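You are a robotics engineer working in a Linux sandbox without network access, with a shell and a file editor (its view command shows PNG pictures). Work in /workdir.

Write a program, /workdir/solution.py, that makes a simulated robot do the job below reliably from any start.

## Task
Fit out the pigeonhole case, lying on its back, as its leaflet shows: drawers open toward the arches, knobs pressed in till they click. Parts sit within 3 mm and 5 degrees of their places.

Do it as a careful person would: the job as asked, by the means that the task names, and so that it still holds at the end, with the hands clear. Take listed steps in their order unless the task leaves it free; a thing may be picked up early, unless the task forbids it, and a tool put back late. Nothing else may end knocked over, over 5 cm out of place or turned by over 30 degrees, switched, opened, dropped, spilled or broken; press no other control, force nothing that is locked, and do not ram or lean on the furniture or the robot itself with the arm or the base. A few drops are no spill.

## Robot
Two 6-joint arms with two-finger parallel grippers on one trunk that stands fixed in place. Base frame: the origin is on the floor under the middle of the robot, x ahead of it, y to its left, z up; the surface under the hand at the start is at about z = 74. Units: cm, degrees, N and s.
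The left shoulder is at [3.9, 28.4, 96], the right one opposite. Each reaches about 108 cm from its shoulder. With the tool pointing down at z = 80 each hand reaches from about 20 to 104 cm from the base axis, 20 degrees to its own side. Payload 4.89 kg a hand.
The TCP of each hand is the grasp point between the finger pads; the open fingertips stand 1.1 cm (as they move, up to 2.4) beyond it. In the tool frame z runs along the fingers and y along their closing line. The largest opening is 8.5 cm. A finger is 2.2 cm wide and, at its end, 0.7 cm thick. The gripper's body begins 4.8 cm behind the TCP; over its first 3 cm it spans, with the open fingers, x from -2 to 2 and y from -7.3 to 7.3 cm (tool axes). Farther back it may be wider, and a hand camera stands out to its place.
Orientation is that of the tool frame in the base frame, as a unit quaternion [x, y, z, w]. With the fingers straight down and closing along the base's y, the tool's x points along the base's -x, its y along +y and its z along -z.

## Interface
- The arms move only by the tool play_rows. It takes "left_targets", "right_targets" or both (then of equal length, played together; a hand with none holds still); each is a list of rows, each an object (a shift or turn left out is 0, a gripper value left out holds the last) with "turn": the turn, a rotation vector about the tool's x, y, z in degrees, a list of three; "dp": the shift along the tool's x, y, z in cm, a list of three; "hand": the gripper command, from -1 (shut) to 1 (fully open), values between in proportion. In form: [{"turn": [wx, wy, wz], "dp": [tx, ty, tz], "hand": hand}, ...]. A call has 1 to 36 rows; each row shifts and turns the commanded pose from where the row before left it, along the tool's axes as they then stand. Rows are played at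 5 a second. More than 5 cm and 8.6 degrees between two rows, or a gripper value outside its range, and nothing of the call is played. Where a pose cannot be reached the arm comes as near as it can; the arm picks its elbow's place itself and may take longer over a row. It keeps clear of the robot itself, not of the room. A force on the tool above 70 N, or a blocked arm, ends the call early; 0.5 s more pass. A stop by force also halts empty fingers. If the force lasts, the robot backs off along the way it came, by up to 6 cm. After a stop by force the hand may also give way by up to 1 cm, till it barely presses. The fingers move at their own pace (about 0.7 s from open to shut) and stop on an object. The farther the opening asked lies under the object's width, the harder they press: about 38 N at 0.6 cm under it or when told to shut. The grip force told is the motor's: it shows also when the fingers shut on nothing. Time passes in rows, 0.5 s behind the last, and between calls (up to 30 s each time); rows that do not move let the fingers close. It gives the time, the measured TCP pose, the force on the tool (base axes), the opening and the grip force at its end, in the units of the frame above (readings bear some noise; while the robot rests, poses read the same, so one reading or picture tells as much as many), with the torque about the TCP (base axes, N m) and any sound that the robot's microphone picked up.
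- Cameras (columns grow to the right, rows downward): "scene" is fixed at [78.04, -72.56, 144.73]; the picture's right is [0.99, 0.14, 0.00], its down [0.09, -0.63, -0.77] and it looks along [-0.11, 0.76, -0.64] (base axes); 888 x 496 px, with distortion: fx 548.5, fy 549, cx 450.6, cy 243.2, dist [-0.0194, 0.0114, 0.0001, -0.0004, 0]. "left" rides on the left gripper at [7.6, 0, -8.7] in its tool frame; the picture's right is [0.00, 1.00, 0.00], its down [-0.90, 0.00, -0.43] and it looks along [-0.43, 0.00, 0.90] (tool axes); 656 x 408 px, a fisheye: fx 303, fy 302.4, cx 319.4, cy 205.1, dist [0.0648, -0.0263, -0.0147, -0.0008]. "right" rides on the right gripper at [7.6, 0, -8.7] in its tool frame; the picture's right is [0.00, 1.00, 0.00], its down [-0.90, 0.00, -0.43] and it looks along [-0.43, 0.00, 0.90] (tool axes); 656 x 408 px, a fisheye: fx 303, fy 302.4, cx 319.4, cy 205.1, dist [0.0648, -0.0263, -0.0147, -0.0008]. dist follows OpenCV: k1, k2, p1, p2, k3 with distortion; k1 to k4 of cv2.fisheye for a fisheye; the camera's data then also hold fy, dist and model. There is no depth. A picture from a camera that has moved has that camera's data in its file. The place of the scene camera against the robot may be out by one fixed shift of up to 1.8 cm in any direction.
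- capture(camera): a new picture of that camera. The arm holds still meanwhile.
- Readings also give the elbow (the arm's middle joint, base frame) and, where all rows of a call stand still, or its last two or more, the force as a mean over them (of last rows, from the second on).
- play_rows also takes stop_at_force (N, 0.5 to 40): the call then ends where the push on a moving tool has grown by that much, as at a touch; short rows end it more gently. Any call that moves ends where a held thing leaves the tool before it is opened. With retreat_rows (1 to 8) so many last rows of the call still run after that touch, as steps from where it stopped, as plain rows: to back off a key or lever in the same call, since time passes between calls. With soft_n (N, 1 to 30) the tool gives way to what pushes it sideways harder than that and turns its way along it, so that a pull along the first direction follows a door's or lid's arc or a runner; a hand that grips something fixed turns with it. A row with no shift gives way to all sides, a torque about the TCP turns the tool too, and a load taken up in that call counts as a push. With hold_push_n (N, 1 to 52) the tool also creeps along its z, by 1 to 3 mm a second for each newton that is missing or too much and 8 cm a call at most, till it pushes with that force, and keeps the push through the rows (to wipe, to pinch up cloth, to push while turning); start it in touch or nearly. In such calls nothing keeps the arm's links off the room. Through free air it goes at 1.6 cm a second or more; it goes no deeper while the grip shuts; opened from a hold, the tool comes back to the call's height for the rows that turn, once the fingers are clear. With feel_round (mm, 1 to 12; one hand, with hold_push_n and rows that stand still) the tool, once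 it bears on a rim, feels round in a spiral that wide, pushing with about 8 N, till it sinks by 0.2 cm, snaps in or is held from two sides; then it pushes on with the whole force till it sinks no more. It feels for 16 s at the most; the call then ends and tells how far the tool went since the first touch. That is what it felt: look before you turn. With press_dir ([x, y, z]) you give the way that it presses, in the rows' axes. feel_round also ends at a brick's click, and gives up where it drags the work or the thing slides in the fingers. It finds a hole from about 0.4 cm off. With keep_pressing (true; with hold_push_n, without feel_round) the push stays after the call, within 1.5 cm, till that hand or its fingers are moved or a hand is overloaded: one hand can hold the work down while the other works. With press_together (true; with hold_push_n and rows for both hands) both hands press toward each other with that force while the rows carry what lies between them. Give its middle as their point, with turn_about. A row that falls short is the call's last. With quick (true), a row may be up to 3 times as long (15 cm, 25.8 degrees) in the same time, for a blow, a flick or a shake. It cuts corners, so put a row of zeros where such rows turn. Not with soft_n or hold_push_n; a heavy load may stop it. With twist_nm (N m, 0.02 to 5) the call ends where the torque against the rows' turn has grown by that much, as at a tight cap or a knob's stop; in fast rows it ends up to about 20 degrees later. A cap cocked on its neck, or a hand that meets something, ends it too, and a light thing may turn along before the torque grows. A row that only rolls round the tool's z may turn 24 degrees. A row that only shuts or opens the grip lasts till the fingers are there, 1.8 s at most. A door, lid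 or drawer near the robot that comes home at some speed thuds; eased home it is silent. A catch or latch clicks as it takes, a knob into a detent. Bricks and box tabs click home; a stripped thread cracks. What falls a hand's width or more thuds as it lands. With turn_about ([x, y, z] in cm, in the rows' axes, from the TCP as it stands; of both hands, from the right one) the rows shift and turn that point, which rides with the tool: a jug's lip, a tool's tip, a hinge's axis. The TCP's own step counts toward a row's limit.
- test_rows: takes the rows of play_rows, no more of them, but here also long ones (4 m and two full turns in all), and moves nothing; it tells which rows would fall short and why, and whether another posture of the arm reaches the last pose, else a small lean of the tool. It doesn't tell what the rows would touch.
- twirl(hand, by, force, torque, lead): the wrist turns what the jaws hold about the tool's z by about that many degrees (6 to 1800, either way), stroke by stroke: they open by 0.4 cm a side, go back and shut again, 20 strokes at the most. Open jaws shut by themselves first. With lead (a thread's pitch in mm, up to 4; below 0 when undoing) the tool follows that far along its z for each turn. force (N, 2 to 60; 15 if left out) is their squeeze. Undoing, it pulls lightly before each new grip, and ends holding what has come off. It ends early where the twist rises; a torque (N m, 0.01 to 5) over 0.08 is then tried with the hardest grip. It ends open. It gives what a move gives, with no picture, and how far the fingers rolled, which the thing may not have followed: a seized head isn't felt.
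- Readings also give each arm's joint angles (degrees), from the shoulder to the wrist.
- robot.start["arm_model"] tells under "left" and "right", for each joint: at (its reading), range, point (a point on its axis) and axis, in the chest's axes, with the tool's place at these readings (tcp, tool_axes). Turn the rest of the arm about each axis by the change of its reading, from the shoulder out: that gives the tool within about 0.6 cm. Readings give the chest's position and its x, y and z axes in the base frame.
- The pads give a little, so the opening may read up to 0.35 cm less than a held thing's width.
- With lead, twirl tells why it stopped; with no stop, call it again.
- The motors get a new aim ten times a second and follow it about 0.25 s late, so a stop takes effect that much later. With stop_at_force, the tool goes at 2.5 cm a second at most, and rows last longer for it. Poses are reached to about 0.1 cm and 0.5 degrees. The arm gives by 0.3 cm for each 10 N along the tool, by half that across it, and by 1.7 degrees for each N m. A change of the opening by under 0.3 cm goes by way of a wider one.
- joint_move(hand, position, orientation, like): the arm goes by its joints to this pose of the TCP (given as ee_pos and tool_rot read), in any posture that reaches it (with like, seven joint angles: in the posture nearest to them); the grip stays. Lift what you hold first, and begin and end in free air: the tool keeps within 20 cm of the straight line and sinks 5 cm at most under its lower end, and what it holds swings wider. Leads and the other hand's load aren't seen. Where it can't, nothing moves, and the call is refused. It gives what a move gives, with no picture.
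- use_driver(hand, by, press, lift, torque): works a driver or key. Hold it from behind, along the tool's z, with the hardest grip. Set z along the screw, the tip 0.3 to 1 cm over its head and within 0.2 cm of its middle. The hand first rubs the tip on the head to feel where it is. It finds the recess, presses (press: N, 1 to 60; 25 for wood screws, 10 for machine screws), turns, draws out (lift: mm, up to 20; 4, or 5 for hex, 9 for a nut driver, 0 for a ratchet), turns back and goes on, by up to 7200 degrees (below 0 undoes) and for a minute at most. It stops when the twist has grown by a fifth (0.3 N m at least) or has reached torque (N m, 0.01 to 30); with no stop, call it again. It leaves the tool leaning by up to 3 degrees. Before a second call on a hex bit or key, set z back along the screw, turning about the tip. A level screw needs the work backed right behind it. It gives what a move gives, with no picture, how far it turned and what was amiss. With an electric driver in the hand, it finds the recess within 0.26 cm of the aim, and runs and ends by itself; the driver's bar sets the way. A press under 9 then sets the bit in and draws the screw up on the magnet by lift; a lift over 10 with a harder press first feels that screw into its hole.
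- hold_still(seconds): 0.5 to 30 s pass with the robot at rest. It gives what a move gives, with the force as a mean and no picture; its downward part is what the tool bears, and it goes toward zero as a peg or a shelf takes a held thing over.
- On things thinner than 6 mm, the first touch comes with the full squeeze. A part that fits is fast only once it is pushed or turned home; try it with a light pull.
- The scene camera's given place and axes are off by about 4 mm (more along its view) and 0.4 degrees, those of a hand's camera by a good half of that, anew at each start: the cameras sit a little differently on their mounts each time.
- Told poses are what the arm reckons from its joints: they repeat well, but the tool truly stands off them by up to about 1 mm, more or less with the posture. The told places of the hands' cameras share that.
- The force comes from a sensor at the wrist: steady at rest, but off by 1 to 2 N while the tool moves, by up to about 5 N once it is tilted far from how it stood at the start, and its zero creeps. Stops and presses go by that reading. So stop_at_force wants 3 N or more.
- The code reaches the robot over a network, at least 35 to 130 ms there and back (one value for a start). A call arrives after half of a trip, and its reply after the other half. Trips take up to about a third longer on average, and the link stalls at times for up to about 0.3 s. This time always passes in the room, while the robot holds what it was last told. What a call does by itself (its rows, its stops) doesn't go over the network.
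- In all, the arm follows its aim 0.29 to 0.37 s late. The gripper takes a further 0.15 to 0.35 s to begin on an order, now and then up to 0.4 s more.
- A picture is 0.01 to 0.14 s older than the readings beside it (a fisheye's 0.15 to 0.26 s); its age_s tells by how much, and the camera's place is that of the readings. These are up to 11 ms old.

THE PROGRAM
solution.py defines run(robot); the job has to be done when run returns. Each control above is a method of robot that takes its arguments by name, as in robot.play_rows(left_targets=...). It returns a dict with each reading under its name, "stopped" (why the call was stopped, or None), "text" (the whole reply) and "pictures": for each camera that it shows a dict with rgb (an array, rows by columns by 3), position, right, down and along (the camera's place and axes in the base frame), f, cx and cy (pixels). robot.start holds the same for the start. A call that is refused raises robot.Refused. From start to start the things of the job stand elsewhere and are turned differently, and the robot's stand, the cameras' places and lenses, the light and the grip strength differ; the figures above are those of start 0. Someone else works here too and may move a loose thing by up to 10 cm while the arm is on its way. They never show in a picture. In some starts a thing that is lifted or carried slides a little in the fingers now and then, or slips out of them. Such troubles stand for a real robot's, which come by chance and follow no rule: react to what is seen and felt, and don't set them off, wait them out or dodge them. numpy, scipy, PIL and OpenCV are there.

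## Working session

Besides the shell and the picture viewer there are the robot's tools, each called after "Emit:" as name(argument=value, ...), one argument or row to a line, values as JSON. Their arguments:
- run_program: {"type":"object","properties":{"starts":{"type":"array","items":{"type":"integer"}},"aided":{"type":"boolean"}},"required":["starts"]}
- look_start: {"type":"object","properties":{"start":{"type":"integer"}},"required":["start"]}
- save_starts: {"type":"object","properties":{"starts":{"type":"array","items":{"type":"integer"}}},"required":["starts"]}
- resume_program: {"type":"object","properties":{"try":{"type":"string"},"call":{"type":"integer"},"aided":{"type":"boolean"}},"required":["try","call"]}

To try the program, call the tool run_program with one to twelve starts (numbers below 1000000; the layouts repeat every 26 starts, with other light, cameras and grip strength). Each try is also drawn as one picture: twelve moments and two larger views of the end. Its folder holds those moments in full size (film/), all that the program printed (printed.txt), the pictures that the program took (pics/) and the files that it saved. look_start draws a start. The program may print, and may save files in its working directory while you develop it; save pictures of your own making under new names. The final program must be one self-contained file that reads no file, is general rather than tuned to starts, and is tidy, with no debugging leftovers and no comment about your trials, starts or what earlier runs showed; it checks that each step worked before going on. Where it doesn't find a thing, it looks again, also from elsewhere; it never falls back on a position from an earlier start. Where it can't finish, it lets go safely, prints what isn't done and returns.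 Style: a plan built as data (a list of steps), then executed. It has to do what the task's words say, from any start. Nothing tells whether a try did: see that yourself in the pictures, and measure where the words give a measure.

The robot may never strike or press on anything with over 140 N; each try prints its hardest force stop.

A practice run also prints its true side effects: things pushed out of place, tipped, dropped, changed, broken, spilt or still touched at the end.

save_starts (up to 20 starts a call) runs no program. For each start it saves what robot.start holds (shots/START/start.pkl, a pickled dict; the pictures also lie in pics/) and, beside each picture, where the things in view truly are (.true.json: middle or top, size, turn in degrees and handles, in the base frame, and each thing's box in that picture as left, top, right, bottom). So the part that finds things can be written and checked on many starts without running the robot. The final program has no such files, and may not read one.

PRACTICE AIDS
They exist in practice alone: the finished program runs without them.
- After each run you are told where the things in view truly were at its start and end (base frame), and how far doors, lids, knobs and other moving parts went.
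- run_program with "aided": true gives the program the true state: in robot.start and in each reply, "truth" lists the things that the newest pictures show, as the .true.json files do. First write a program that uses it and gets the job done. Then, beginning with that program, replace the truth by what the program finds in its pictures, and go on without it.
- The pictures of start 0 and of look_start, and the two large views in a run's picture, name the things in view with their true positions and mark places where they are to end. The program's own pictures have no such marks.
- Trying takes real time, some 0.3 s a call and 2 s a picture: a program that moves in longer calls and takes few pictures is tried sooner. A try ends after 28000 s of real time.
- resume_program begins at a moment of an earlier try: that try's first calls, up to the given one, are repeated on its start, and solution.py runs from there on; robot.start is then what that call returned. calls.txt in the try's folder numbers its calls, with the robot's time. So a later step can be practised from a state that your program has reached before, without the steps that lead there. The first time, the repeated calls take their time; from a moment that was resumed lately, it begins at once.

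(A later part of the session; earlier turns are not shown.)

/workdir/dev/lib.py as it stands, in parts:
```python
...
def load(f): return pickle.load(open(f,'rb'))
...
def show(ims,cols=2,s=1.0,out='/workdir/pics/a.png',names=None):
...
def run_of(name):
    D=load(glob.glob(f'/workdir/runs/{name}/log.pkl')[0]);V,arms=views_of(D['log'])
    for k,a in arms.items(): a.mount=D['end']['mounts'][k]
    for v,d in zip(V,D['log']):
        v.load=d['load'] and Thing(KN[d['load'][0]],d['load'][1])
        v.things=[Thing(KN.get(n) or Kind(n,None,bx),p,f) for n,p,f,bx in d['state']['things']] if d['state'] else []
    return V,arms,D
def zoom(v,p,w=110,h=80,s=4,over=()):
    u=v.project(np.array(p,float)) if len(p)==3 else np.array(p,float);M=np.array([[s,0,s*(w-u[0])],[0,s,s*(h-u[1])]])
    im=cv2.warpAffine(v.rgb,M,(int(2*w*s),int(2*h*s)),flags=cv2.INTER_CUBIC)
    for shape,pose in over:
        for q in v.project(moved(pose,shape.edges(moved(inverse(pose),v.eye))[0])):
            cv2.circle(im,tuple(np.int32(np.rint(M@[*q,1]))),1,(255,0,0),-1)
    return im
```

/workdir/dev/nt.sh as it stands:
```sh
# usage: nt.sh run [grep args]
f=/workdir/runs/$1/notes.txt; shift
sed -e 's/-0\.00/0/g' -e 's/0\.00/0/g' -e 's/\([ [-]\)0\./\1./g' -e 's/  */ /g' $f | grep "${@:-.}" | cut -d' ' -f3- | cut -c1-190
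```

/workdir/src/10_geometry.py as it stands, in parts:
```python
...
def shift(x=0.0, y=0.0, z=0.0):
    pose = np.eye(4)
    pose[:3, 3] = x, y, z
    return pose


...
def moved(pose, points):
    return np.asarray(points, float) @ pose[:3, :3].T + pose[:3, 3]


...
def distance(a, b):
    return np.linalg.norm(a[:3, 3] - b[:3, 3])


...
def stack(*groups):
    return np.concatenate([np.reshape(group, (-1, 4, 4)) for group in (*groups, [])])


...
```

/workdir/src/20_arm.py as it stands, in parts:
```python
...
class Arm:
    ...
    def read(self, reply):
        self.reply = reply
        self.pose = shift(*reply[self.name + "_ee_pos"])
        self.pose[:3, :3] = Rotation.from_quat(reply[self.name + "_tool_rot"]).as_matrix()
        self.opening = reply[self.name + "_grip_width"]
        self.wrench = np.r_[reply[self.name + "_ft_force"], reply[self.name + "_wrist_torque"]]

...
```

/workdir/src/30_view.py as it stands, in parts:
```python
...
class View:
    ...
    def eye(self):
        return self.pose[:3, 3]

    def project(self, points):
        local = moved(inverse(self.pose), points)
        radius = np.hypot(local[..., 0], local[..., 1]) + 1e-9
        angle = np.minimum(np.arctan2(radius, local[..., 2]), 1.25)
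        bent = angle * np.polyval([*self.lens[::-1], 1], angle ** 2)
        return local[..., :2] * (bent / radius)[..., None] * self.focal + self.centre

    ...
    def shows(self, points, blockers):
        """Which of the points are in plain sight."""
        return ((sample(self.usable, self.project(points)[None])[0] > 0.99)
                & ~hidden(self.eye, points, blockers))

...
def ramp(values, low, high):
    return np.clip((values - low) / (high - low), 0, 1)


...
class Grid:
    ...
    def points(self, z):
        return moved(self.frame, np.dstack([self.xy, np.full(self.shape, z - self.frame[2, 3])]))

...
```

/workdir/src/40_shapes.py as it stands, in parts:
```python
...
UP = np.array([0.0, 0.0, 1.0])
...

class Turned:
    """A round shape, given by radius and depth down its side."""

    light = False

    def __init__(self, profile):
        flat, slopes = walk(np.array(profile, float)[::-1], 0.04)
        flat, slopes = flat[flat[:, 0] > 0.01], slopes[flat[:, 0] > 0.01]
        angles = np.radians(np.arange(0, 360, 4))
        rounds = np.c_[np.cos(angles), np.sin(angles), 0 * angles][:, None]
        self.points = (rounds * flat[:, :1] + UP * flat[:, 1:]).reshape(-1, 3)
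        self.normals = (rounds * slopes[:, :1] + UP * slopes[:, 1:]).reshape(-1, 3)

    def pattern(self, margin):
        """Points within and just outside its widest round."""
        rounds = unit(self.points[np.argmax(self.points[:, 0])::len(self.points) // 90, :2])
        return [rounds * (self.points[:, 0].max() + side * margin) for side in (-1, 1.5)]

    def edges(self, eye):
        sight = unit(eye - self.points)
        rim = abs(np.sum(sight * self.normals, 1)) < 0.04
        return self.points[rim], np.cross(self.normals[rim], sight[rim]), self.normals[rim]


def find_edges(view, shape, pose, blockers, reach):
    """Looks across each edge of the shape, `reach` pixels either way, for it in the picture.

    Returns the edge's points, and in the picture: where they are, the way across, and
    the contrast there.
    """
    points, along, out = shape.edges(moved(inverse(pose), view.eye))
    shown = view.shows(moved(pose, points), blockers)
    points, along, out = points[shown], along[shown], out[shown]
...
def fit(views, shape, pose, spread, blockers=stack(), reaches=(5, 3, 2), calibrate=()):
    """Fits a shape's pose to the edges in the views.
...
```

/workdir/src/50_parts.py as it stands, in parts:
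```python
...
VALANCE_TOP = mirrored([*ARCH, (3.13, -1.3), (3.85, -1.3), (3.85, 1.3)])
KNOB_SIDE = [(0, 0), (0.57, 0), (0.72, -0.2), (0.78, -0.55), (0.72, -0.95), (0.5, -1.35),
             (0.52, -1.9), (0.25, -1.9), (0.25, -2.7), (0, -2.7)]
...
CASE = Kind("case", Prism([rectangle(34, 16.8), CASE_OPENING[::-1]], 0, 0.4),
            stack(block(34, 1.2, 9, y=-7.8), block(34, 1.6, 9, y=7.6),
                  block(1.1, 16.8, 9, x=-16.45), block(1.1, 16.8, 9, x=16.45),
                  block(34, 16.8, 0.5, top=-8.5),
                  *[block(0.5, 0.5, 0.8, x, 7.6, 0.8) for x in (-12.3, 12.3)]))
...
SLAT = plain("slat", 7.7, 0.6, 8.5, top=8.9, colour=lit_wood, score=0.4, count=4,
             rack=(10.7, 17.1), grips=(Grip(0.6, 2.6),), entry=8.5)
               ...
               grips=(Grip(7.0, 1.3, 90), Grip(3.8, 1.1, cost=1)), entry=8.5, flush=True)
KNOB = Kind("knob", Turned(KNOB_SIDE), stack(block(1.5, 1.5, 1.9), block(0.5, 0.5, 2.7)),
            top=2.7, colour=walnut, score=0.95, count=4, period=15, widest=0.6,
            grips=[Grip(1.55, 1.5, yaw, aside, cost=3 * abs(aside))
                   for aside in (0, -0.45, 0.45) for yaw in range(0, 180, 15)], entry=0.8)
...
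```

```bash
cd /workdir && sh dev/nt.sh 017_start5 "v5[56]" | head -60; sh dev/nt.sh 017_start0 "v11[3]" | tail -32
```

```text
v55 held .96 [0 0 -.03 0 -.19 0]
v55 case .96 [.01 -.02 0 0 0 .02]
v56 held .87 [0 0 -.01 0 -.05 0]
v56 case .93 [0 -.01 0 0 0 -.03]
v56 feel [-.02 -.14 8.86 -.44 .13 -.24] [0 0 0] [0 0 0]
v56 feel [-.02 -.07 8.46 -.09 -.10 .27] [.20 .20 1.80] [0 .16 .01]
v56 feel [-.01 -.04 8.44 -.18 .11 .37] [-.50 0 4.60] [.05 .31 .05]
v56 feel [0 -.04 8.44 -.18 .11 .27] [-.50 -.10 4.60] [.08 .28 .05]
v56 feel [-.01 -.04 8.43 -.12 .26 .63] [.30 -.20 4.30] [.03 .12 -.07]
v56 feel [-.01 -.05 8.43 .03 .20 .37] [-.90 -.90 4.40] [.02 .23 .05]
v56 rest 0 0 8.43
v56 feel [-.12 0 8.83 -.07 .16 .22] [0 0 0] [0 0 0]
v56 feel [.06 .06 8.49 .21 -.22 -.14] [-.50 .30 2.00] [-.05 .03 0]
v56 feel [.01 .07 8.47 .36 -.28 -.14] [1.20 -.10 3.40] [0 .02 -.03]
v56 feel [.01 .08 8.47 .32 -.17 -.14] [-.40 0 4.50] [-.04 -.01 -.02]
v56 feel [.01 .08 8.46 .32 -.17 -.14] [-.30 .20 4.40] [-.05 .01 -.01]
v56 feel [.01 .08 8.46 .32 -.17 -.14] [.10 -.10 4.10] [-.01 .04 -.01]
v56 rest 0 .20 8.46
v56 feel [-.04 0 8.88 -.08 .16 -.14] [0 0 0] [0 0 0]
v56 feel [-.01 .06 8.47 .12 -.01 -.25] [-.10 -1.00 3.30] [.07 .07 .02]
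v56 feel [-.01 .05 8.46 .07 .10 -.25] [0 -1.10 5.30] [.10 .13 .02]
v56 feel [-.03 .07 8.46 .18 .14 -.25] [.30 -.70 5.50] [.08 .15 .01]
v56 feel [.05 .04 8.43 .33 .08 -.40] [.10 .70 3.50] [.04 .03 -.03]
v56 feel [.05 .04 8.43 .23 .04 -.40] [0 -.10 3.80] [.13 .03 -.02]
v56 rest 0 -.20 8.43
v56 feel [.02 -.07 8.88 -.21 -.40 .12] [0 0 0] [0 0 0]
v56 feel [.03 -.01 8.42 .11 -.26 .12] [-.80 -1.10 2.30] [-.02 .01 -.03]
v56 feel [.03 -.01 8.37 .10 -.26 -.40] [-.40 -.60 2.30] [.05 -.04 -.01]
v56 feel [.02 -.01 8.37 .10 -.26 -.40] [-.60 -.20 2.90] [-.01 -.04 -.02]
v56 feel [.01 -.04 8.33 .04 -.41 -.40] [-1.00 -.20 4.80] [-.03 -.06 -.02]
v56 feel [-.01 -.04 8.33 .10 -.26 -.40] [-.70 -.20 4.80] [-.05 .02 -.02]
v56 feel [-.01 -.03 8.32 .10 -.26 -.40] [-.50 -.30 4.50] [-.02 .02 -.02]
v56 feel [-.01 -.03 8.32 .10 -.26 -.40] [-.30 -.40 4.60] [0 .06 -.02]
v56 feel [-.01 -.03 8.32 .10 -.26 -.65] [.10 -.50 4.90] [.02 .08 .09]
v56 rest .20 0 8.32
v56 feel [.08 .03 8.83 -.05 -.20 -.40] [0 0 0] [0 0 0]
v56 feel [.06 0 8.36 .23 .04 -.29] [2.20 -.70 3.10] [-.03 -.04 -.01]
v56 feel [.06 -.01 8.35 .23 .04 -.29] [2.80 -1.10 2.50] [-.01 0 -.01]
v56 feel [.04 -.01 8.33 .09 .35 -.25] [1.90 -.90 4.10] [-.03 .11 .02]
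v56 feel [.06 -.01 8.33 -.12 .26 -.25] [.10 -.40 5.00] [-.05 .14 .02]
v56 feel [.05 0 8.33 -.02 .31 -.25] [.70 -1.00 4.80] [-.02 .10 .01]
v56 feel [.06 .01 8.33 .03 .20 -.25] [.50 -.90 4.60] [-.03 .05 .01]
v56 rest -.20 0 8.33
v56 feel [-.02 0 8.84 .03 .20 .27] [0 0 0] [0 0 0]
v56 feel [.05 -.06 8.47 -.20 -.14 .12] [-.20 -.10 2.60] [-.03 0 .02]
v56 feel [.04 -.04 8.47 -.20 -.14 .12] [-.10 .10 2.50] [-.08 .02 0]
v56 feel [.06 -.04 8.46 -.15 -.25 .12] [-.50 -.20 4.50] [-.09 -.01 -.01]
v56 feel [.06 -.04 8.46 -.15 -.25 .12] [-.10 .20 4.60] [-.14 .01 -.01]
v56 feel [.06 -.04 8.46 -.15 -.25 .12] [-.30 .30 4.40] [-.14 -.03 0]
v56 feel [.05 -.03 8.46 -.15 -.25 .12] [-.40 .10 4.50] [-.10 -.06 0]
v56 rest .20 .20 8.46
v56 feel [.01 -.02 8.83 -.13 .01 .01] [0 0 0] [0 0 0]
v56 feel [.02 .06 8.37 .32 -.17 .22] [-.30 .10 2.90] [.02 -.09 .02]
v56 feel [.01 .06 8.36 .32 -.17 .22] [-.10 .40 3.20] [-.03 -.06 .01]
v56 feel [0 .06 8.33 .32 -.17 .22] [-.30 .30 5.20] [-.01 -.02 .01]
v56 feel [.01 .06 8.33 .32 -.17 .22] [-.30 0 4.70] [.04 -.02 0]
v56 feel [.01 .06 8.33 .32 -.17 .22] [-.20 .10 4.90] [.02 .01 0]
v56 feel [0 .07 8.33 .32 -.17 .22] [.80 -.10 3.40] [.02 .10 .01]
v56 rest .20 -.20 8.33
v56 feel [-.03 .06 8.90 -.03 .05 .12] [0 0 0] [0 0 0]
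v113 feel [-.01 0 .74 -.11 -.32 -.11] [-.40 -.20 4.80] [-.01 -.01 .01]
v113 feel [-.02 .01 .74 -.11 -.32 -.11] [-.30 -.20 5.00] [.02 -.01 0]
v113 rest 0 .40 .74
v113 feel [-.03 .05 1.09 -.13 -.06 -.12] [0 0 0] [0 0 0]
v113 feel [.06 .03 .76 .26 .17 .25] [-.10 -.30 2.60] [-.01 -.02 .01]
v113 feel [.05 .03 .75 .31 .08 .84] [.10 0 3.00] [0 .01 0]
v113 feel [.04 .04 .74 .31 .08 .84] [0 -.30 4.90] [.01 .03 .02]
v113 feel [.04 .05 .74 .31 .08 .84] [.10 0 5.10] [.01 .01 .01]
v113 feel [.05 .04 .75 .39 .13 1.31] [-.40 -.10 3.20] [-.01 -.04 .01]
v113 rest 0 -.40 .75
v113 feel [.01 -.03 1.15 -.01 -.26 -.22] [0 0 0] [0 0 0]
v113 feel [-.06 .03 .83 -.02 -.26 .36] [.50 -1.30 .10] [.18 .10 .02]
v113 feel [-.06 .02 .78 -.02 -.26 .36] [.30 -.80 .70] [.11 .08 0]
v113 feel [-.06 .02 .78 -.02 -.26 .36] [.50 -.60 .70] [.08 .09 .01]
v113 feel [-.06 .02 .76 -.03 -.25 .83] [.40 -.40 2.20] [.05 .08 0]
v113 feel [-.05 .02 .74 .02 -.35 .83] [.30 -.60 4.70] [.04 .10 .01]
v113 feel [-.04 0 .74 -.21 .05 1.19] [0 -.70 5.20] [.03 .05 .02]
v113 feel [-.05 .02 .74 -.16 -.05 1.19] [-.20 -1.00 4.80] [.10 .01 .03]
v113 feel [-.05 .03 .75 -.05 -.25 1.67] [-.10 -.80 3.00] [.09 .01 .01]
v113 rest .40 0 .75
v113 feel [.02 -.07 1.18 .16 .11 .25] [0 0 0] [0 0 0]
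v113 feel [-.05 0 .09 .08 .22 1.19] [-.40 .20 2.80] [-.07 0 .02]
v113 feel [-.05 -.01 .07 .07 .22 1.78] [0 .10 3.40] [-.07 .06 0]
v113 feel [-.05 -.01 .07 .07 .22 1.78] [-.10 0 3.40] [-.06 .05 0]
v113 > play_rows [] heard: snap
v113 feel [-.04 0 0 .11 .38 1.78] [-.10 0 4.30] [-.06 .12 0]
v113 feel [-.04 0 0 .11 .38 1.78] [-.10 -.10 4.30] [-.05 .12 0]
v113 feel [-.04 .01 0 .11 .38 1.78] [.20 -.10 4.00] [-.03 .16 -.01]
v113 feel [-.04 .01 0 .11 .38 1.78] [-.10 -.10 4.10] [-.04 .12 0]
v113 feel [-.04 .01 0 .11 .38 1.78] [.10 .10 4.10] [-.06 .13 0]
v113 rest -.40 0 0
v113 press -.52 [-4.90 -1.50 25.20 -.09 -.05 0]
```

```bash
cd /workdir && export OMP_NUM_THREADS=1 && cat > dev/t20.py <<'E'
exec(open('/workdir/dev/lib.py').read())
V,arms,D=run_of('017_start0')
ims=[]
for i in (109,110,111,112,113,114):
    v=V[i]
    if v.load: pose=v.hand@v.load.pose
    else:
        ks=[t for t in v.things if t.kind is KNOB]
        pose=min(ks,key=lambda t:distance(t.pose,v.hand)).pose
    ims.append(zoom(v,moved(pose,(0,0,-1)),60,50,4,[(KNOB.shape,pose)]))
show(ims,3)
E
python dev/t20.py
```

```text
(no output)
```

View /workdir/pics/a.png

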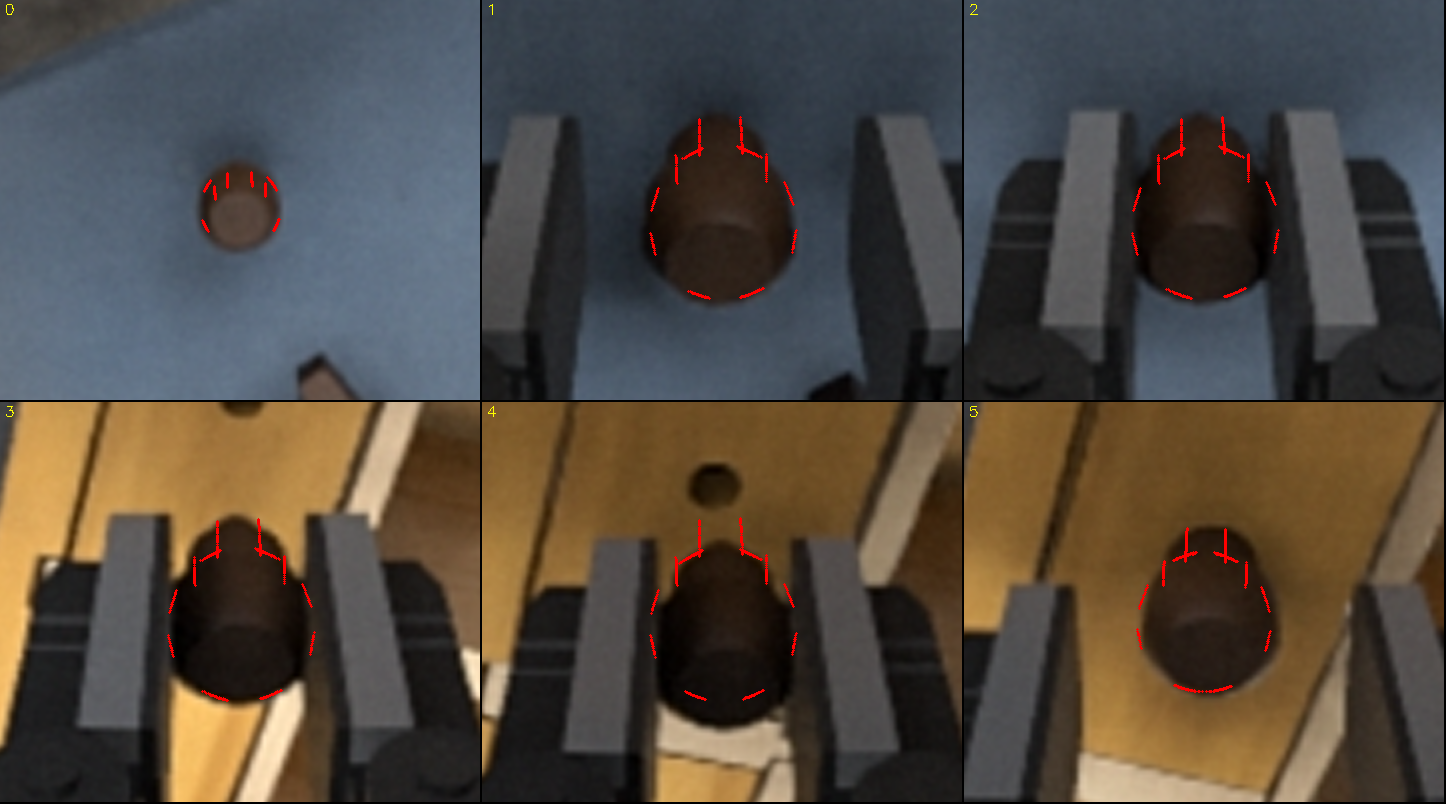

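```bash
cd /workdir && export OMP_NUM_THREADS=1 && sh dev/nt.sh 017_start5 -v feel | grep -v '^v[0-9]* *>' | grep "placed\|move\|rest" | head -16; cat runs/017_start5/printed.txt | head -40; cat > dev/t21.py <<'E'
exec(open('/workdir/dev/lib.py').read())
V,arms,D=run_of('017_start5')
ims=[]
for i in (55,56):
    v=V[i]
    case=[t for t in v.things if t.kind is CASE][0]
    over=[(t.kind.shape,t.pose) for t in v.things if t.fitted]+[(CASE.shape,case.pose),(SLAT.shape,v.hand@v.load.pose)]
    ims.append(zoom(v,moved(case.pose,(-4.1,-2.85,0)),110,70,4,[]))
    ims.append(zoom(v,moved(case.pose,(-4.1,-2.85,0)),110,70,4,over))
show(ims,2)
E
python dev/t21.py
```

```text
v27 move divider -8.20 right [48.73 23.12 82.90] G(1.0,2.6,90,0) -90 0
v32 rest 0 0 -.22
v33 placed .65 [-.03 .13 -.28 0 0 .15]
v33 move divider 0 right [45.38 26.53 82.90] G(1.0,2.6,90,0) -90 0
v38 rest 0 0 -.23
v39 placed .65 [-.01 .04 -.18 0 0 -.16]
v39 move divider 8.20 right [41.99 29.92 82.90] G(1.0,2.6,90,0) -90 0
v44 rest 0 0 -.18
v45 placed .69 [-.05 .06 -.14 0 0 .13]
v45 move slat -12.30 right [79.65 -16.39 82.90] G(0.6,2.6,0.0,0.0) 180 0
v50 rest 0 0 0
v51 placed .42 [.01 0 -.13 0 0 .55]
v51 move slat -4.10 right [85.94 -10.23 82.90] G(0.6,2.6,0.0,0.0) 180 0
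v56 rest 0 0 8.43
v56 rest 0 .20 8.46
v56 rest 0 -.20 8.43
EXC Trouble('the slat does not go in')
```

View /workdir/pics/a.png

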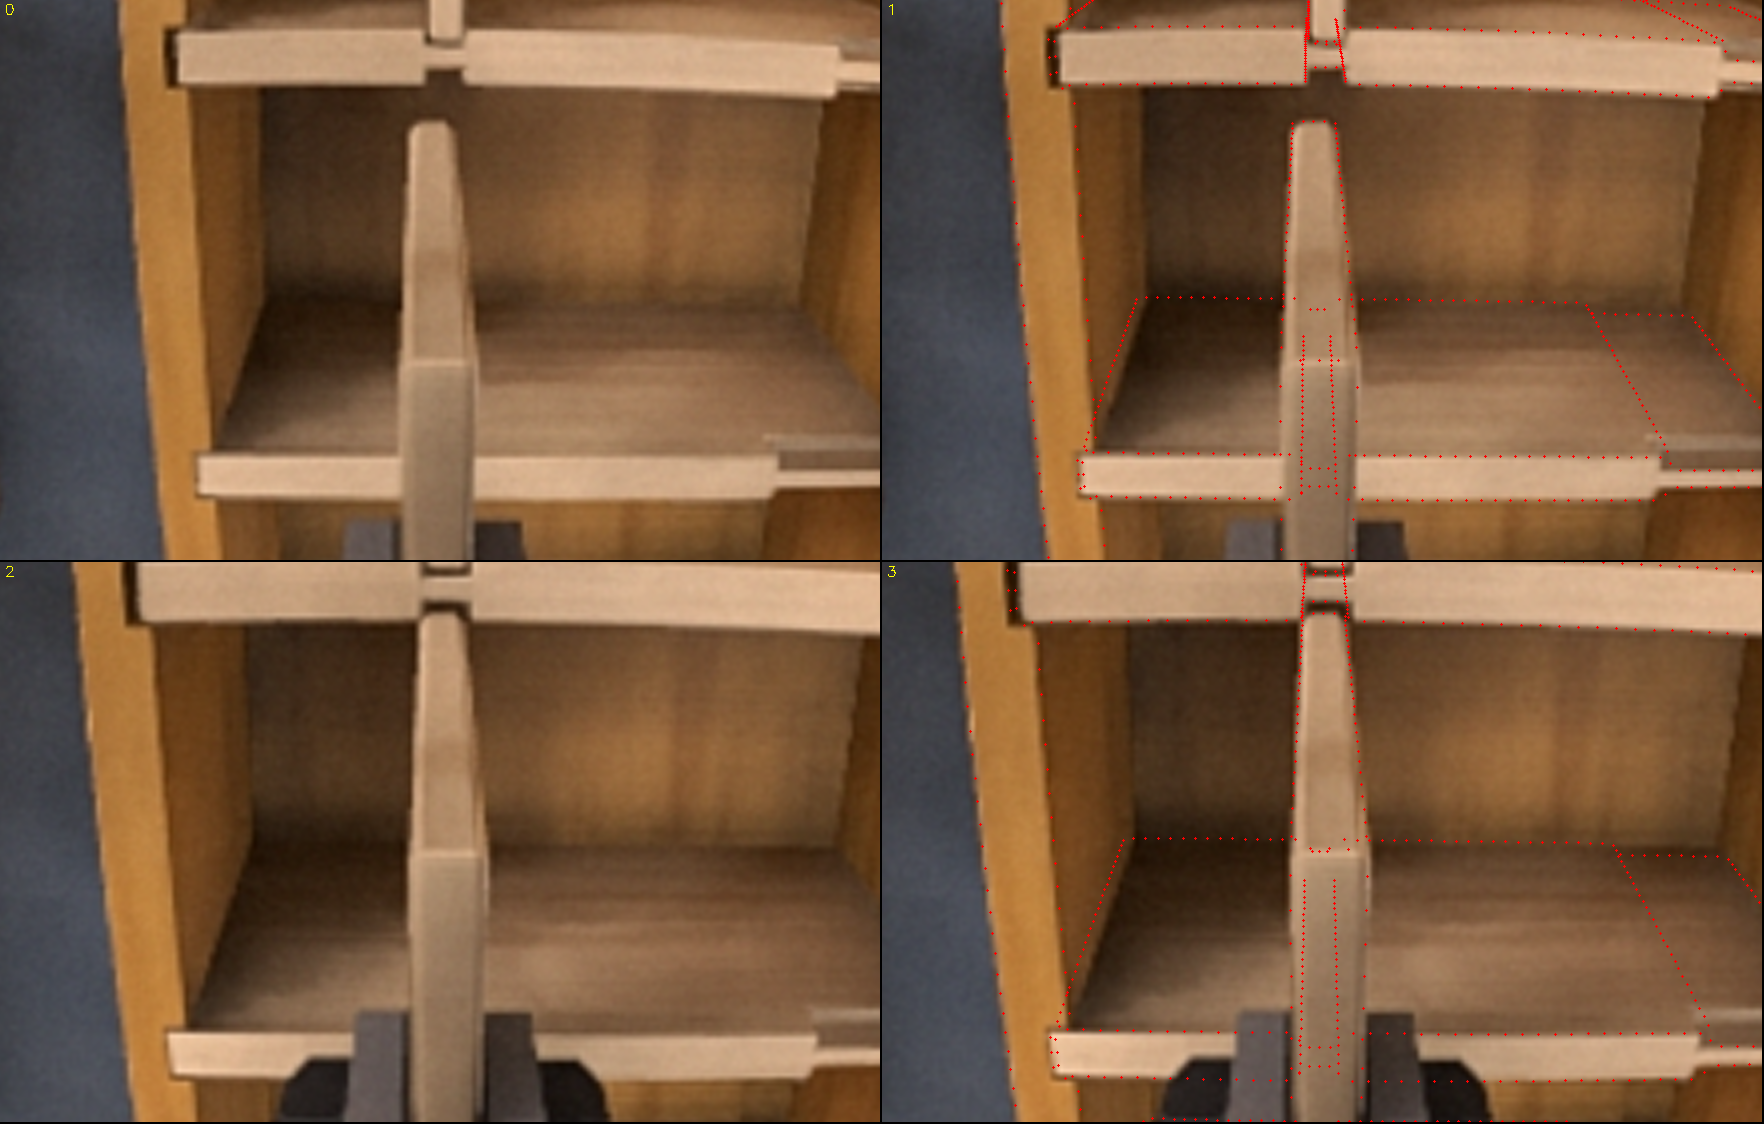

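```bash
cd /workdir && ls -l --time-style=full-iso runs/017_start0 | cut -c30-; ls -l --time-style=full-iso runs/017_start0/pics | sed -n '2,4p;$p' | cut -c30-; ls -ld --time-style=full-iso runs/01[4-7]* | cut -c30-; python - <<'E'
import json
t=json.load(open('/workdir/shots/0/pics/000_left.true.json'))
print(t.keys()); 
for x in t['things'][:4]: print(x)
E
grep -n "move\|rest" runs/017_start0/notes.txt | cut -c1-60 | head -40
```

```text
4170 1970-01-01 00:00:00.000000000 +0000 calls.txt
4096 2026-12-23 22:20:18.457706098 +0000 film
4608 1970-01-01 00:00:00.000000000 +0000 film.png
3632 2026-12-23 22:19:36.473707984 +0000 log.pkl
8477 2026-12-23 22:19:36.425707986 +0000 notes.txt
2288 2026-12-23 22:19:36.082616263 +0000 pics
  47 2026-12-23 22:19:36.425707986 +0000 printed.txt
2351 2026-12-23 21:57:39.602012245 +0000 solution.py
72 1970-01-01 00:00:00.000000000 +0000 000_left.json
78 1970-01-01 00:00:00.000000000 +0000 000_left.png
69 1970-01-01 00:00:00.000000000 +0000 000_right.json
06 1970-01-01 00:00:00.000000000 +0000 998_right.png
 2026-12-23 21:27:29.261848424 +0000 runs/014_start0
 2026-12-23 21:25:02.081855033 +0000 runs/014_start3
 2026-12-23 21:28:08.549846659 +0000 runs/014_start6
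 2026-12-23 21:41:11.849811482 +0000 runs/015_start0
 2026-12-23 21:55:00.333774276 +0000 runs/016_start0
 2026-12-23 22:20:18.517706096 +0000 runs/017_start0
 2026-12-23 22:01:58.513755496 +0000 runs/017_start3
 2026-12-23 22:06:56.357742120 +0000 runs/017_start5
 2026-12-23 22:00:21.261759863 +0000 runs/017_start6
dict_keys(['time_s', 'things'])
{'name': 'pigeonhole case', 'centre': [64.9, 12.9, 79.2], 'size': [34.0, 16.8, 9.8], 'yaw': -45.0, 'tilt': 0, 'foot_top_z': [74.3, 84.1], 'box': [130, -1, 425, 298]}
{'name': 'grooved divider', 'centre': [41.9, 37.0, 78.6], 'size': [1.0, 14.6, 8.5], 'yaw': -45.0, 'tilt': 0, 'foot_top_z': [74.4, 82.9], 'box': [407, -90, 531, 39]}
{'name': 'grooved divider', 'centre': [45.3, 33.6, 78.6], 'size': [1.0, 14.6, 8.5], 'yaw': -45.0, 'tilt': 0, 'foot_top_z': [74.4, 82.9], 'box': [384, -67, 502, 56]}
{'name': 'grooved divider', 'centre': [48.7, 30.2, 78.6], 'size': [1.0, 14.6, 8.5], 'yaw': -45.0, 'tilt': 0, 'foot_top_z': [74.4, 82.9], 'box': [358, -40, 471, 77]}
1:158s c83 v26 move divider -8.20 right [48.68 30.17 82.90] 
19:235s c127 v31 rest 0 0 -0.20
21:241s c132 v32 move divider 0.00 right [45.31 33.54 82.90]
35:293s c174 v37 rest 0 0 -0.19
37:299s c179 v38 move divider 8.20 right [41.94 36.94 82.90]
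50:357s c225 v43 rest 0 0 -0.18
52:363s c230 v44 move slat -12.30 right [79.59 -9.41 82.90] 
66:416s c269 v49 rest 0 0 -0.02
68:422s c274 v50 move slat -4.10 right [82.73 -6.33 82.90] G
84:482s c321 v55 rest 0 0 0.02
86:487s c326 v56 move slat 4.10 right [85.86 -3.23 82.90] G(
99:539s c366 v61 rest 0 0 -0.01
101:544s c371 v62 move slat 12.30 left [88.97 -0.14 82.90] G
119:613s c416 v67 rest 0 0 0.02
121:619s c421 v68 move drawer -12.30 left [40.12 9.42 82.49]
133:678s c464 v73 rest 0 0 1.41
135:682s c469 v74 move drawer -4.10 left [49.07 0.97 82.51] 
146:746s c513 v79 rest 0 0 1.43
148:750s c518 v80 move drawer 4.10 left [28.53 25.30 82.54] 
160:799s c555 v85 rest 0 0 1.37
162:804s c560 v86 move drawer 12.30 left [33.91 18.17 82.53]
173:856s c600 v91 rest 0 0 1.38
175:860s c605 v92 move knob -12.30 left [52.32 -6.66 76.70] 
179:913s c627 v98 move knob -12.30 right [52.32 -6.70 76.81]
182:959s c646 v103 move knob -12.30 right [52.34 -6.64 76.70
185:991s c664 v108 move knob -12.30 right [52.30 -6.67 76.67
204:1039s c700 v113 rest 0 0 0.73
211:1054s c716 v113 rest 0 0.20 0.76
218:1069s c731 v113 rest 0 -0.20 0.74
225:1082s c744 v113 rest 0.20 0 0.75
232:1096s c759 v113 rest -0.20 0 0.73
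239:1109s c773 v113 rest 0.20 0.20 0.75
247:1124s c788 v113 rest 0.20 -0.20 0.74
254:1138s c803 v113 rest -0.20 0.20 0.76
261:1151s c816 v113 rest -0.20 -0.20 0.72
269:1166s c832 v113 rest 0 0.40 0.74
276:1180s c847 v113 rest 0 -0.40 0.75
286:1197s c864 v113 rest 0.40 0 0.75
297:1220s c889 v113 rest -0.40 0 -0.00
300:1229s c895 v114 move knob -4.10 right [63.89 -2.25 76.74
```

```bash
cd /workdir && sed -n '1,400p' runs/017_start0/calls.txt | awk '{printf "%s:%s:%s ", $1,$2,substr($4,1,1)}' | cut -c1-3500
```

```text
1:1.6:p 2:2.9:p 3:6.8:p 4:10.8:p 5:16.8:p 6:17.8:h 7:18.0:c 8:21.9:p 9:23.0:h 10:23.1:c 11:27.2:p 12:28.3:h 13:28.4:c 14:32.2:p 15:33.2:h 16:33.3:c 17:39.3:p 18:44.5:p 19:45.5:h 20:45.6:c 21:49.4:p 22:50.4:h 23:50.5:c 24:55.5:p 25:56.6:h 26:56.7:c 27:63.7:p 28:67.6:p 29:68.7:h 30:68.8:c 31:72.6:p 32:73.7:h 33:73.8:c 34:77.6:p 35:78.6:h 36:78.7:c 37:81.5:p 38:82.6:h 39:82.6:c 40:86.4:p 41:87.5:h 42:87.6:c 43:91.3:p 44:92.4:h 45:92.5:c 46:101.8:p 47:103.5:p 48:104.6:h 49:104.6:c 50:107.8:p 51:108.9:h 52:109.0:c 53:111.5:p 54:112.6:h 55:112.7:c 56:114.9:p 57:116.0:h 58:116.0:c 59:118.8:p 60:119.9:h 61:119.9:c 62:122.9:p 63:124.0:h 64:124.1:c 65:129.5:p 66:137.4:p 67:138.5:h 68:138.6:c 69:141.7:p 70:142.8:h 71:142.9:c 72:145.5:p 73:146.6:h 74:146.7:c 75:148.9:p 76:150.0:h 77:150.1:c 78:152.9:p 79:153.9:h 80:154.0:c 81:157.2:p 82:158.3:h 83:158.3:c 84:182.4:p 85:184.2:p 86:185.3:h 87:185.4:c 88:191.3:p 89:192.5:h 90:192.6:c 91:193.6:p 92:194.6:p 93:195.5:p 94:196.4:p 95:197.8:p 96:198.8:h 97:198.9:c 98:202.3:p 99:204.3:p 100:205.3:h 101:205.4:c 102:207.4:p 103:208.5:h 104:208.6:c 105:209.6:p 106:210.7:h 107:211.6:p 108:212.5:p 109:213.4:p 110:214.4:p 111:215.3:p 112:216.2:p 113:217.1:p 114:218.1:p 115:219.0:p 116:219.9:p 117:222.1:p 118:224.2:p 119:226.3:p 120:228.2:p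 121:229.2:p 122:230.1:p 123:231.0:p 124:232.0:p 125:232.9:p 126:233.8:p 127:234.8:p 128:236.5:p 129:238.2:p 130:239.3:h 131:239.4:c 132:240.6:p 133:242.9:p 134:243.8:p 135:244.9:h 136:245.0:c 137:250.8:p 138:251.8:h 139:251.9:c 140:253.5:p 141:254.6:h 142:254.7:c 143:258.1:p 144:261.0:p 145:262.1:h 146:262.2:c 147:264.2:p 148:265.3:h 149:265.3:c 150:266.3:p 151:267.2:p 152:268.2:p 153:269.1:p 154:270.0:p 155:271.1:h 156:272.1:p 157:273.0:p 158:274.0:p 159:274.9:p 160:275.8:p 161:276.7:p 162:277.7:p 163:278.6:p 164:280.8:p 165:282.9:p 166:285.0:p 167:286.9:p 168:287.9:p 169:288.8:p 170:289.7:p 171:290.7:p 172:291.6:p 173:292.5:p 174:293.4:p 175:295.0:p 176:296.7:p 177:297.8:h 178:297.9:c 179:299.0:p 180:302.2:p 181:303.1:p 182:304.2:h 183:304.3:c 184:310.0:p 185:311.1:h 186:311.2:c 187:312.2:p 188:313.1:p 189:314.1:p 190:315.0:p 191:315.9:p 192:317.4:p 193:318.5:h 194:318.6:c 195:321.9:p 196:325.7:p 197:326.8:h 198:326.8:c 199:328.8:p 200:329.9:h 201:330.0:c 202:330.9:p 203:331.9:p 204:332.8:p 205:333.7:p 206:334.8:h 207:335.7:p 208:336.7:p 209:337.6:p 210:338.5:p 211:339.5:p 212:340.4:p 213:341.3:p 214:342.2:p 215:344.4:p 216:346.5:p 217:348.6:p 218:350.6:p 219:351.5:p 220:352.4:p 221:353.4:p 222:354.3:p 223:355.2:p 224:356.2:p 225:357.1:p 226:358.9:p 227:360.6:p 228:361.6:h 229:361.7:c 230:362.9:p 231:367.1:p 232:368.8:p 233:369.9:h 234:370.0:c 235:375.9:p 236:377.0:h 237:377.1:c 238:378.1:p 239:379.0:p 240:380.0:p 241:381.3:p 242:382.4:h 243:382.4:c 244:385.6:p 245:389.2:p 246:390.2:h 247:390.3:c 248:392.5:p 249:393.6:h 250:393.6:c 251:394.6:p 252:395.7:h 253:396.6:p 254:397.6:p 255:398.5:p 256:399.5:p 257:400.4:p 258:401.3:p 259:402.3:p 260:403.2:p 261:405.3:p 262:407.5:p 263:409.6:p 264:411.7:p 265:412.6:p 266:413.6:p 267:414.5:p 268:415.4:p 269:416.4:p 270:418.1:p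 271:419.9:p 272:420.9:h 273:421.0:c 274:422.2:p 275:425.7:p 276:426.6:p 277:427.7:h 278:427.8:c 279:433.8:p 280:434.9:h 281:434.9:c 282:435.9:p 283:436.9:p 284:437.8:p 285:438.8:p 286:439.8:p 287:441.3:p 288:442.4:h 289:442.4:c 290:445.8:p 291:448.8:p 292:449.8:h 293:449.9:c 294:452.1:p 295:453.2:h 296:453.3:c 297:454.3:p 298:455.2:p 299:456.1:p 300:457.1:p 301:458.0:p 302:459.0:h 303:460.0:p 304:460.9:p 305:461.
```

```bash
cd /workdir && export OMP_NUM_THREADS=1 && cat > dev/t22.py <<'E'
exec(open('/workdir/dev/lib.py').read())
V,arms,D=run_of('017_start0')
ims=[]
def enh(im): return np.uint8(255*(im/255.)**0.55)
for i in (94,110,116,112,114):
    v=V[i]
    if v.load: pose=v.hand@v.load.pose
    else:
        ks=[t for t in v.things if t.kind is KNOB]
        pose=min(ks,key=lambda t:distance(t.pose,v.hand)).pose
    ims.append(enh(zoom(v,moved(pose,(0,0,-1)),32,36,7)))
# oblique views
P=np.array([52.32,-6.68,75.4]);c=[]
for i,v in enumerate(V[:110]):
    if v.shows(P[None],stack(*[t.boxes for t in v.things if t.kind is not KNOB]))[0]:
        d=v.eye-P;c.append((np.degrees(np.arcsin(d[2]/np.linalg.norm(d))),np.linalg.norm(d),i))
c.sort();print([(round(a),round(b),i) for a,b,i in c[:14]])
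for a,b,i in sorted(c[:14],key=lambda e:e[1])[:3]: ims.append(enh(zoom(V[i],P,16,18,14)))
show(ims,4)
E
python dev/t22.py
```

```text
[(33, 39, 87), (39, 33, 56), (40, 35, 18), (40, 59, 7), (41, 39, 21), (43, 28, 68), (44, 30, 62), (45, 36, 16), (45, 37, 55), (45, 36, 26), (48, 39, 54), (49, 50, 13), (50, 42, 17), (50, 34, 61)]
```

View /workdir/pics/a.png

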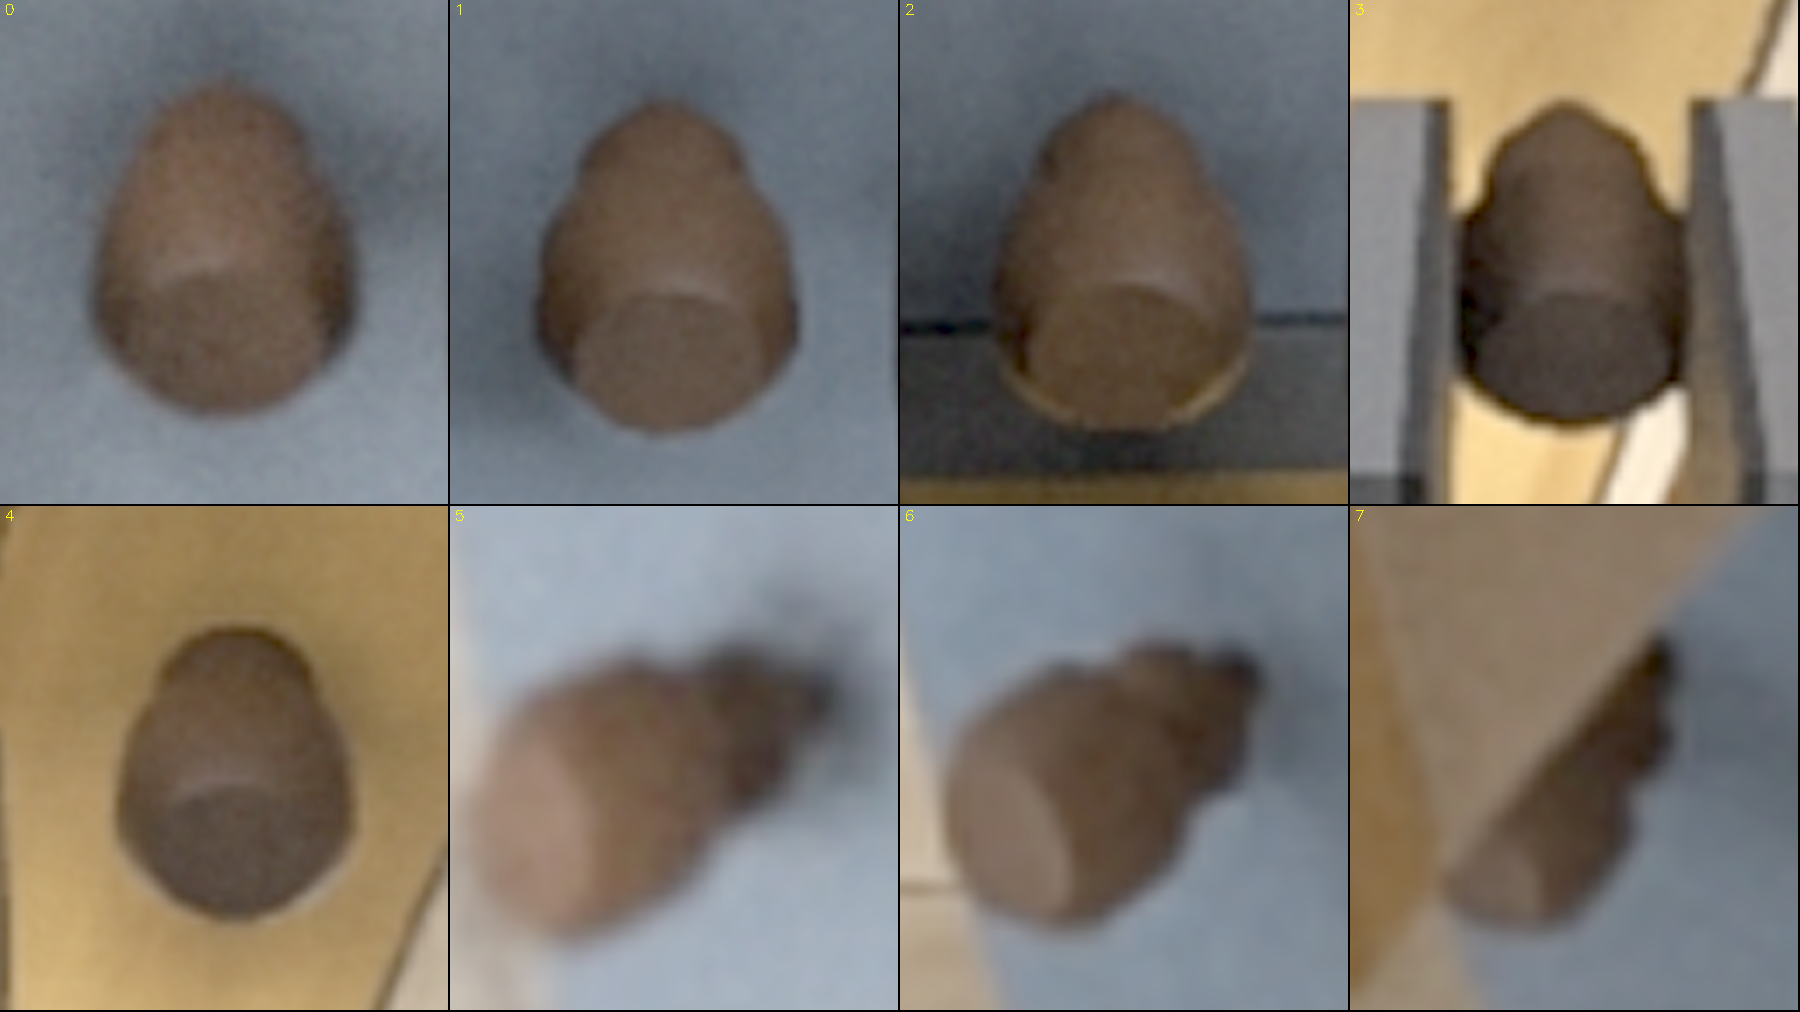

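```bash
cd /workdir && export OMP_NUM_THREADS=1 && python - <<'E'
import re
s=open('src/40_shapes.py').read()
a=s.index('class Turned:');b=s.index('def find_edges')
s=s[:a]+'''class Turned:
    """A round shape, given by the radius and the height of its rings."""

    light = False

    def __init__(self, rings):
        self.radii, self.heights = np.array(rings, float).T
        angles = np.radians(np.arange(0, 360, 6))
        self.rounds = np.c_[np.cos(angles), np.sin(angles), 0 * angles]
        self.points = np.concatenate([radius * self.rounds + z * UP for radius, z in rings])
        self.normals = np.tile(self.rounds, (len(rings), 1))

    def pattern(self, margin):
        """Points within and just outside its widest ring."""
        return [self.rounds[:, :2] * (self.radii.max() + side * margin) for side in (-1, 1.5)]

    def edges(self, eye):
        """Its outline: the points whose line of sight passes through none of the rings."""
        share = (eye[2] - self.heights) / (eye[2] - self.points[:, 2:])
        crossings = eye[:2] + share[..., None] * (self.points[:, None, :2] - eye[:2])
        rim = np.all(np.linalg.norm(crossings, axis=2) > self.radii - 0.002, 1)
        return self.points[rim], np.cross(UP, self.normals[rim]), self.normals[rim]


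'''+s[b:]
open('src/40_shapes.py','w').write(s)
s=open('src/50_parts.py').read()
a=s.index('KNOB_SIDE = ');b=s.index('\nHOLE = ')
s=s[:a]+'''KNOB_RINGS = [(0.55, 0), (0.78, -0.3), (0.78, -0.55), (0.78, -0.8), (0.6, -1.1), (0.6, -1.7),
              (0.6, -1.9), (0.25, -2.7)]
'''+s[b:]
s=s.replace('Turned(KNOB_SIDE)','Turned(KNOB_RINGS)')
open('src/50_parts.py','w').write(s)
E
cat > dev/t23.py <<'E'
exec(open('/workdir/dev/lib.py').read())
from scipy.optimize import least_squares
V,arms,D=run_of('017_start0')
# groups of views sharing one knob pose
G=[([93,94,68,62],shift(52.32,-6.7,76.7)),([109,110],shift(52.3,-6.7,76.7)),([115,116],shift(63.89,-2.28,76.7))]
k=[t for t in V[115].things if t.kind is KNOB and t.fitted][0]
def rings(p):
    rt,z1,r1,z2,r2,z3,r3,rc,zc,rp,zp=p
    return [(rt,0),(r1,-z1),((r1+r2)/2+.0,-(z1+z2)/2),(r2,-z2),(r3,-z3),(rc,-zc+.2),(rc,-zc),(rp,-zp)]
p0=np.array([.55,.3,.78,.8,.78,1.1,.6,.6,1.9,.22,2.7]);x=np.r_[p0,np.zeros(2*len(G)+3)]
def poses(x): return [shift(*x[11+2*i:13+2*i])@g[1] for i,g in enumerate(G)]+[shift(*x[-3:])@k.pose]
sets=[g[0] for g in G]+[[114]]
for it,reach in enumerate((6,5,4,3,3,2,2,2)):
    E=[];sh=Turned(rings(x[:11]))
    for gi,(ids,P) in enumerate(zip(sets,poses(x))):
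        for i in ids:
            pts,seen,ac,c=find_edges(V[i],sh,P,stack(),reach)
            if not len(pts): continue
            idx=np.array([np.argmin(abs(sh.points-q).sum(1)) for q in pts]);E.append((gi,i,idx,seen,ac,ramp(c,2,10)))
    def res(y):
        s=Turned(rings(y[:11]));Ps=poses(y)
        return np.concatenate([w*np.sum((V[i].project(moved(Ps[gi],s.points[idx]))-seen)*ac,1) for gi,i,idx,seen,ac,w in E]+[(y[:11]-p0)/np.array([.1,.2,.1,.2,.1,.2,.1,.1,.1,.05,.05])*.5,y[-3:]/.1*.5])
    x=least_squares(res,x,loss='cauchy',f_scale=.5).x
    print(x,np.median(abs(res(x))))
sh=Turned(rings(x[:11]));ims=[]
def enh(im): return np.uint8(255*(im/255.)**0.55)
for ids,P in zip(sets,poses(x)):
    for i in ids:
        print(i,fit([V[i]],sh,P,(.01,.01,0,0,0,0),stack(),(3,2))[1])
        if i in(94,110,116,114,68,62,109,93): ims.append(enh(zoom(V[i],moved(P,(0,0,-1)),32,36,6,[(sh,P)])))
show(ims,4)
E
python dev/t23.py
```

```text
[ 0.52  0.41  0.79  0.97  0.79  1.23  0.67  0.58  1.97  0.23  2.67 -0.03 -0.04  0.09  0.03  0.08  0.06  0.13  0.01 -0.01] 0.2505630783947516
[ 0.52  0.43  0.79  1.01  0.79  1.27  0.66  0.58  1.99  0.25  2.65 -0.03 -0.04  0.09  0.03  0.08  0.07  0.13  0.01 -0.02] 0.2273769779532761
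[ 0.53  0.44  0.8   1.02  0.79  1.31  0.65  0.58  1.99  0.25  2.64 -0.03 -0.04  0.09  0.03  0.08  0.06  0.13  0.02 -0.01] 0.21922237128815172
[ 0.53  0.45  0.8   1.03  0.78  1.29  0.66  0.58  1.99  0.25  2.63 -0.03 -0.04  0.09  0.03  0.08  0.06  0.13  0.02 -0.02] 0.202966059440842
[ 0.53  0.45  0.8   1.04  0.78  1.32  0.65  0.58  1.99  0.25  2.63 -0.03 -0.04  0.09  0.03  0.08  0.06  0.13  0.02 -0.02] 0.21293737762661674
[ 0.53  0.45  0.8   1.04  0.78  1.28  0.66  0.58  1.99  0.25  2.63 -0.03 -0.04  0.09  0.03  0.07  0.06  0.13  0.02 -0.01] 0.21213327562823256
[ 0.53  0.45  0.8   1.04  0.78  1.35  0.63  0.58  1.99  0.26  2.62 -0.03 -0.04  0.09  0.03  0.07  0.06  0.13  0.02 -0.02] 0.20614479394514784
[ 0.53  0.45  0.8   1.04  0.78  1.32  0.65  0.58  1.99  0.25  2.63 -0.03 -0.04  0.09  0.03  0.07  0.06  0.13  0.02 -0.02] 0.21149873691594187
93 0.9861111111111112
94 0.9722222222222222
68 0.9867549668874173
62 1.0
109 1.0
110 0.9908256880733946
115 0.9864864864864865
116 0.8918918918918919
114 0.9523809523809523
```

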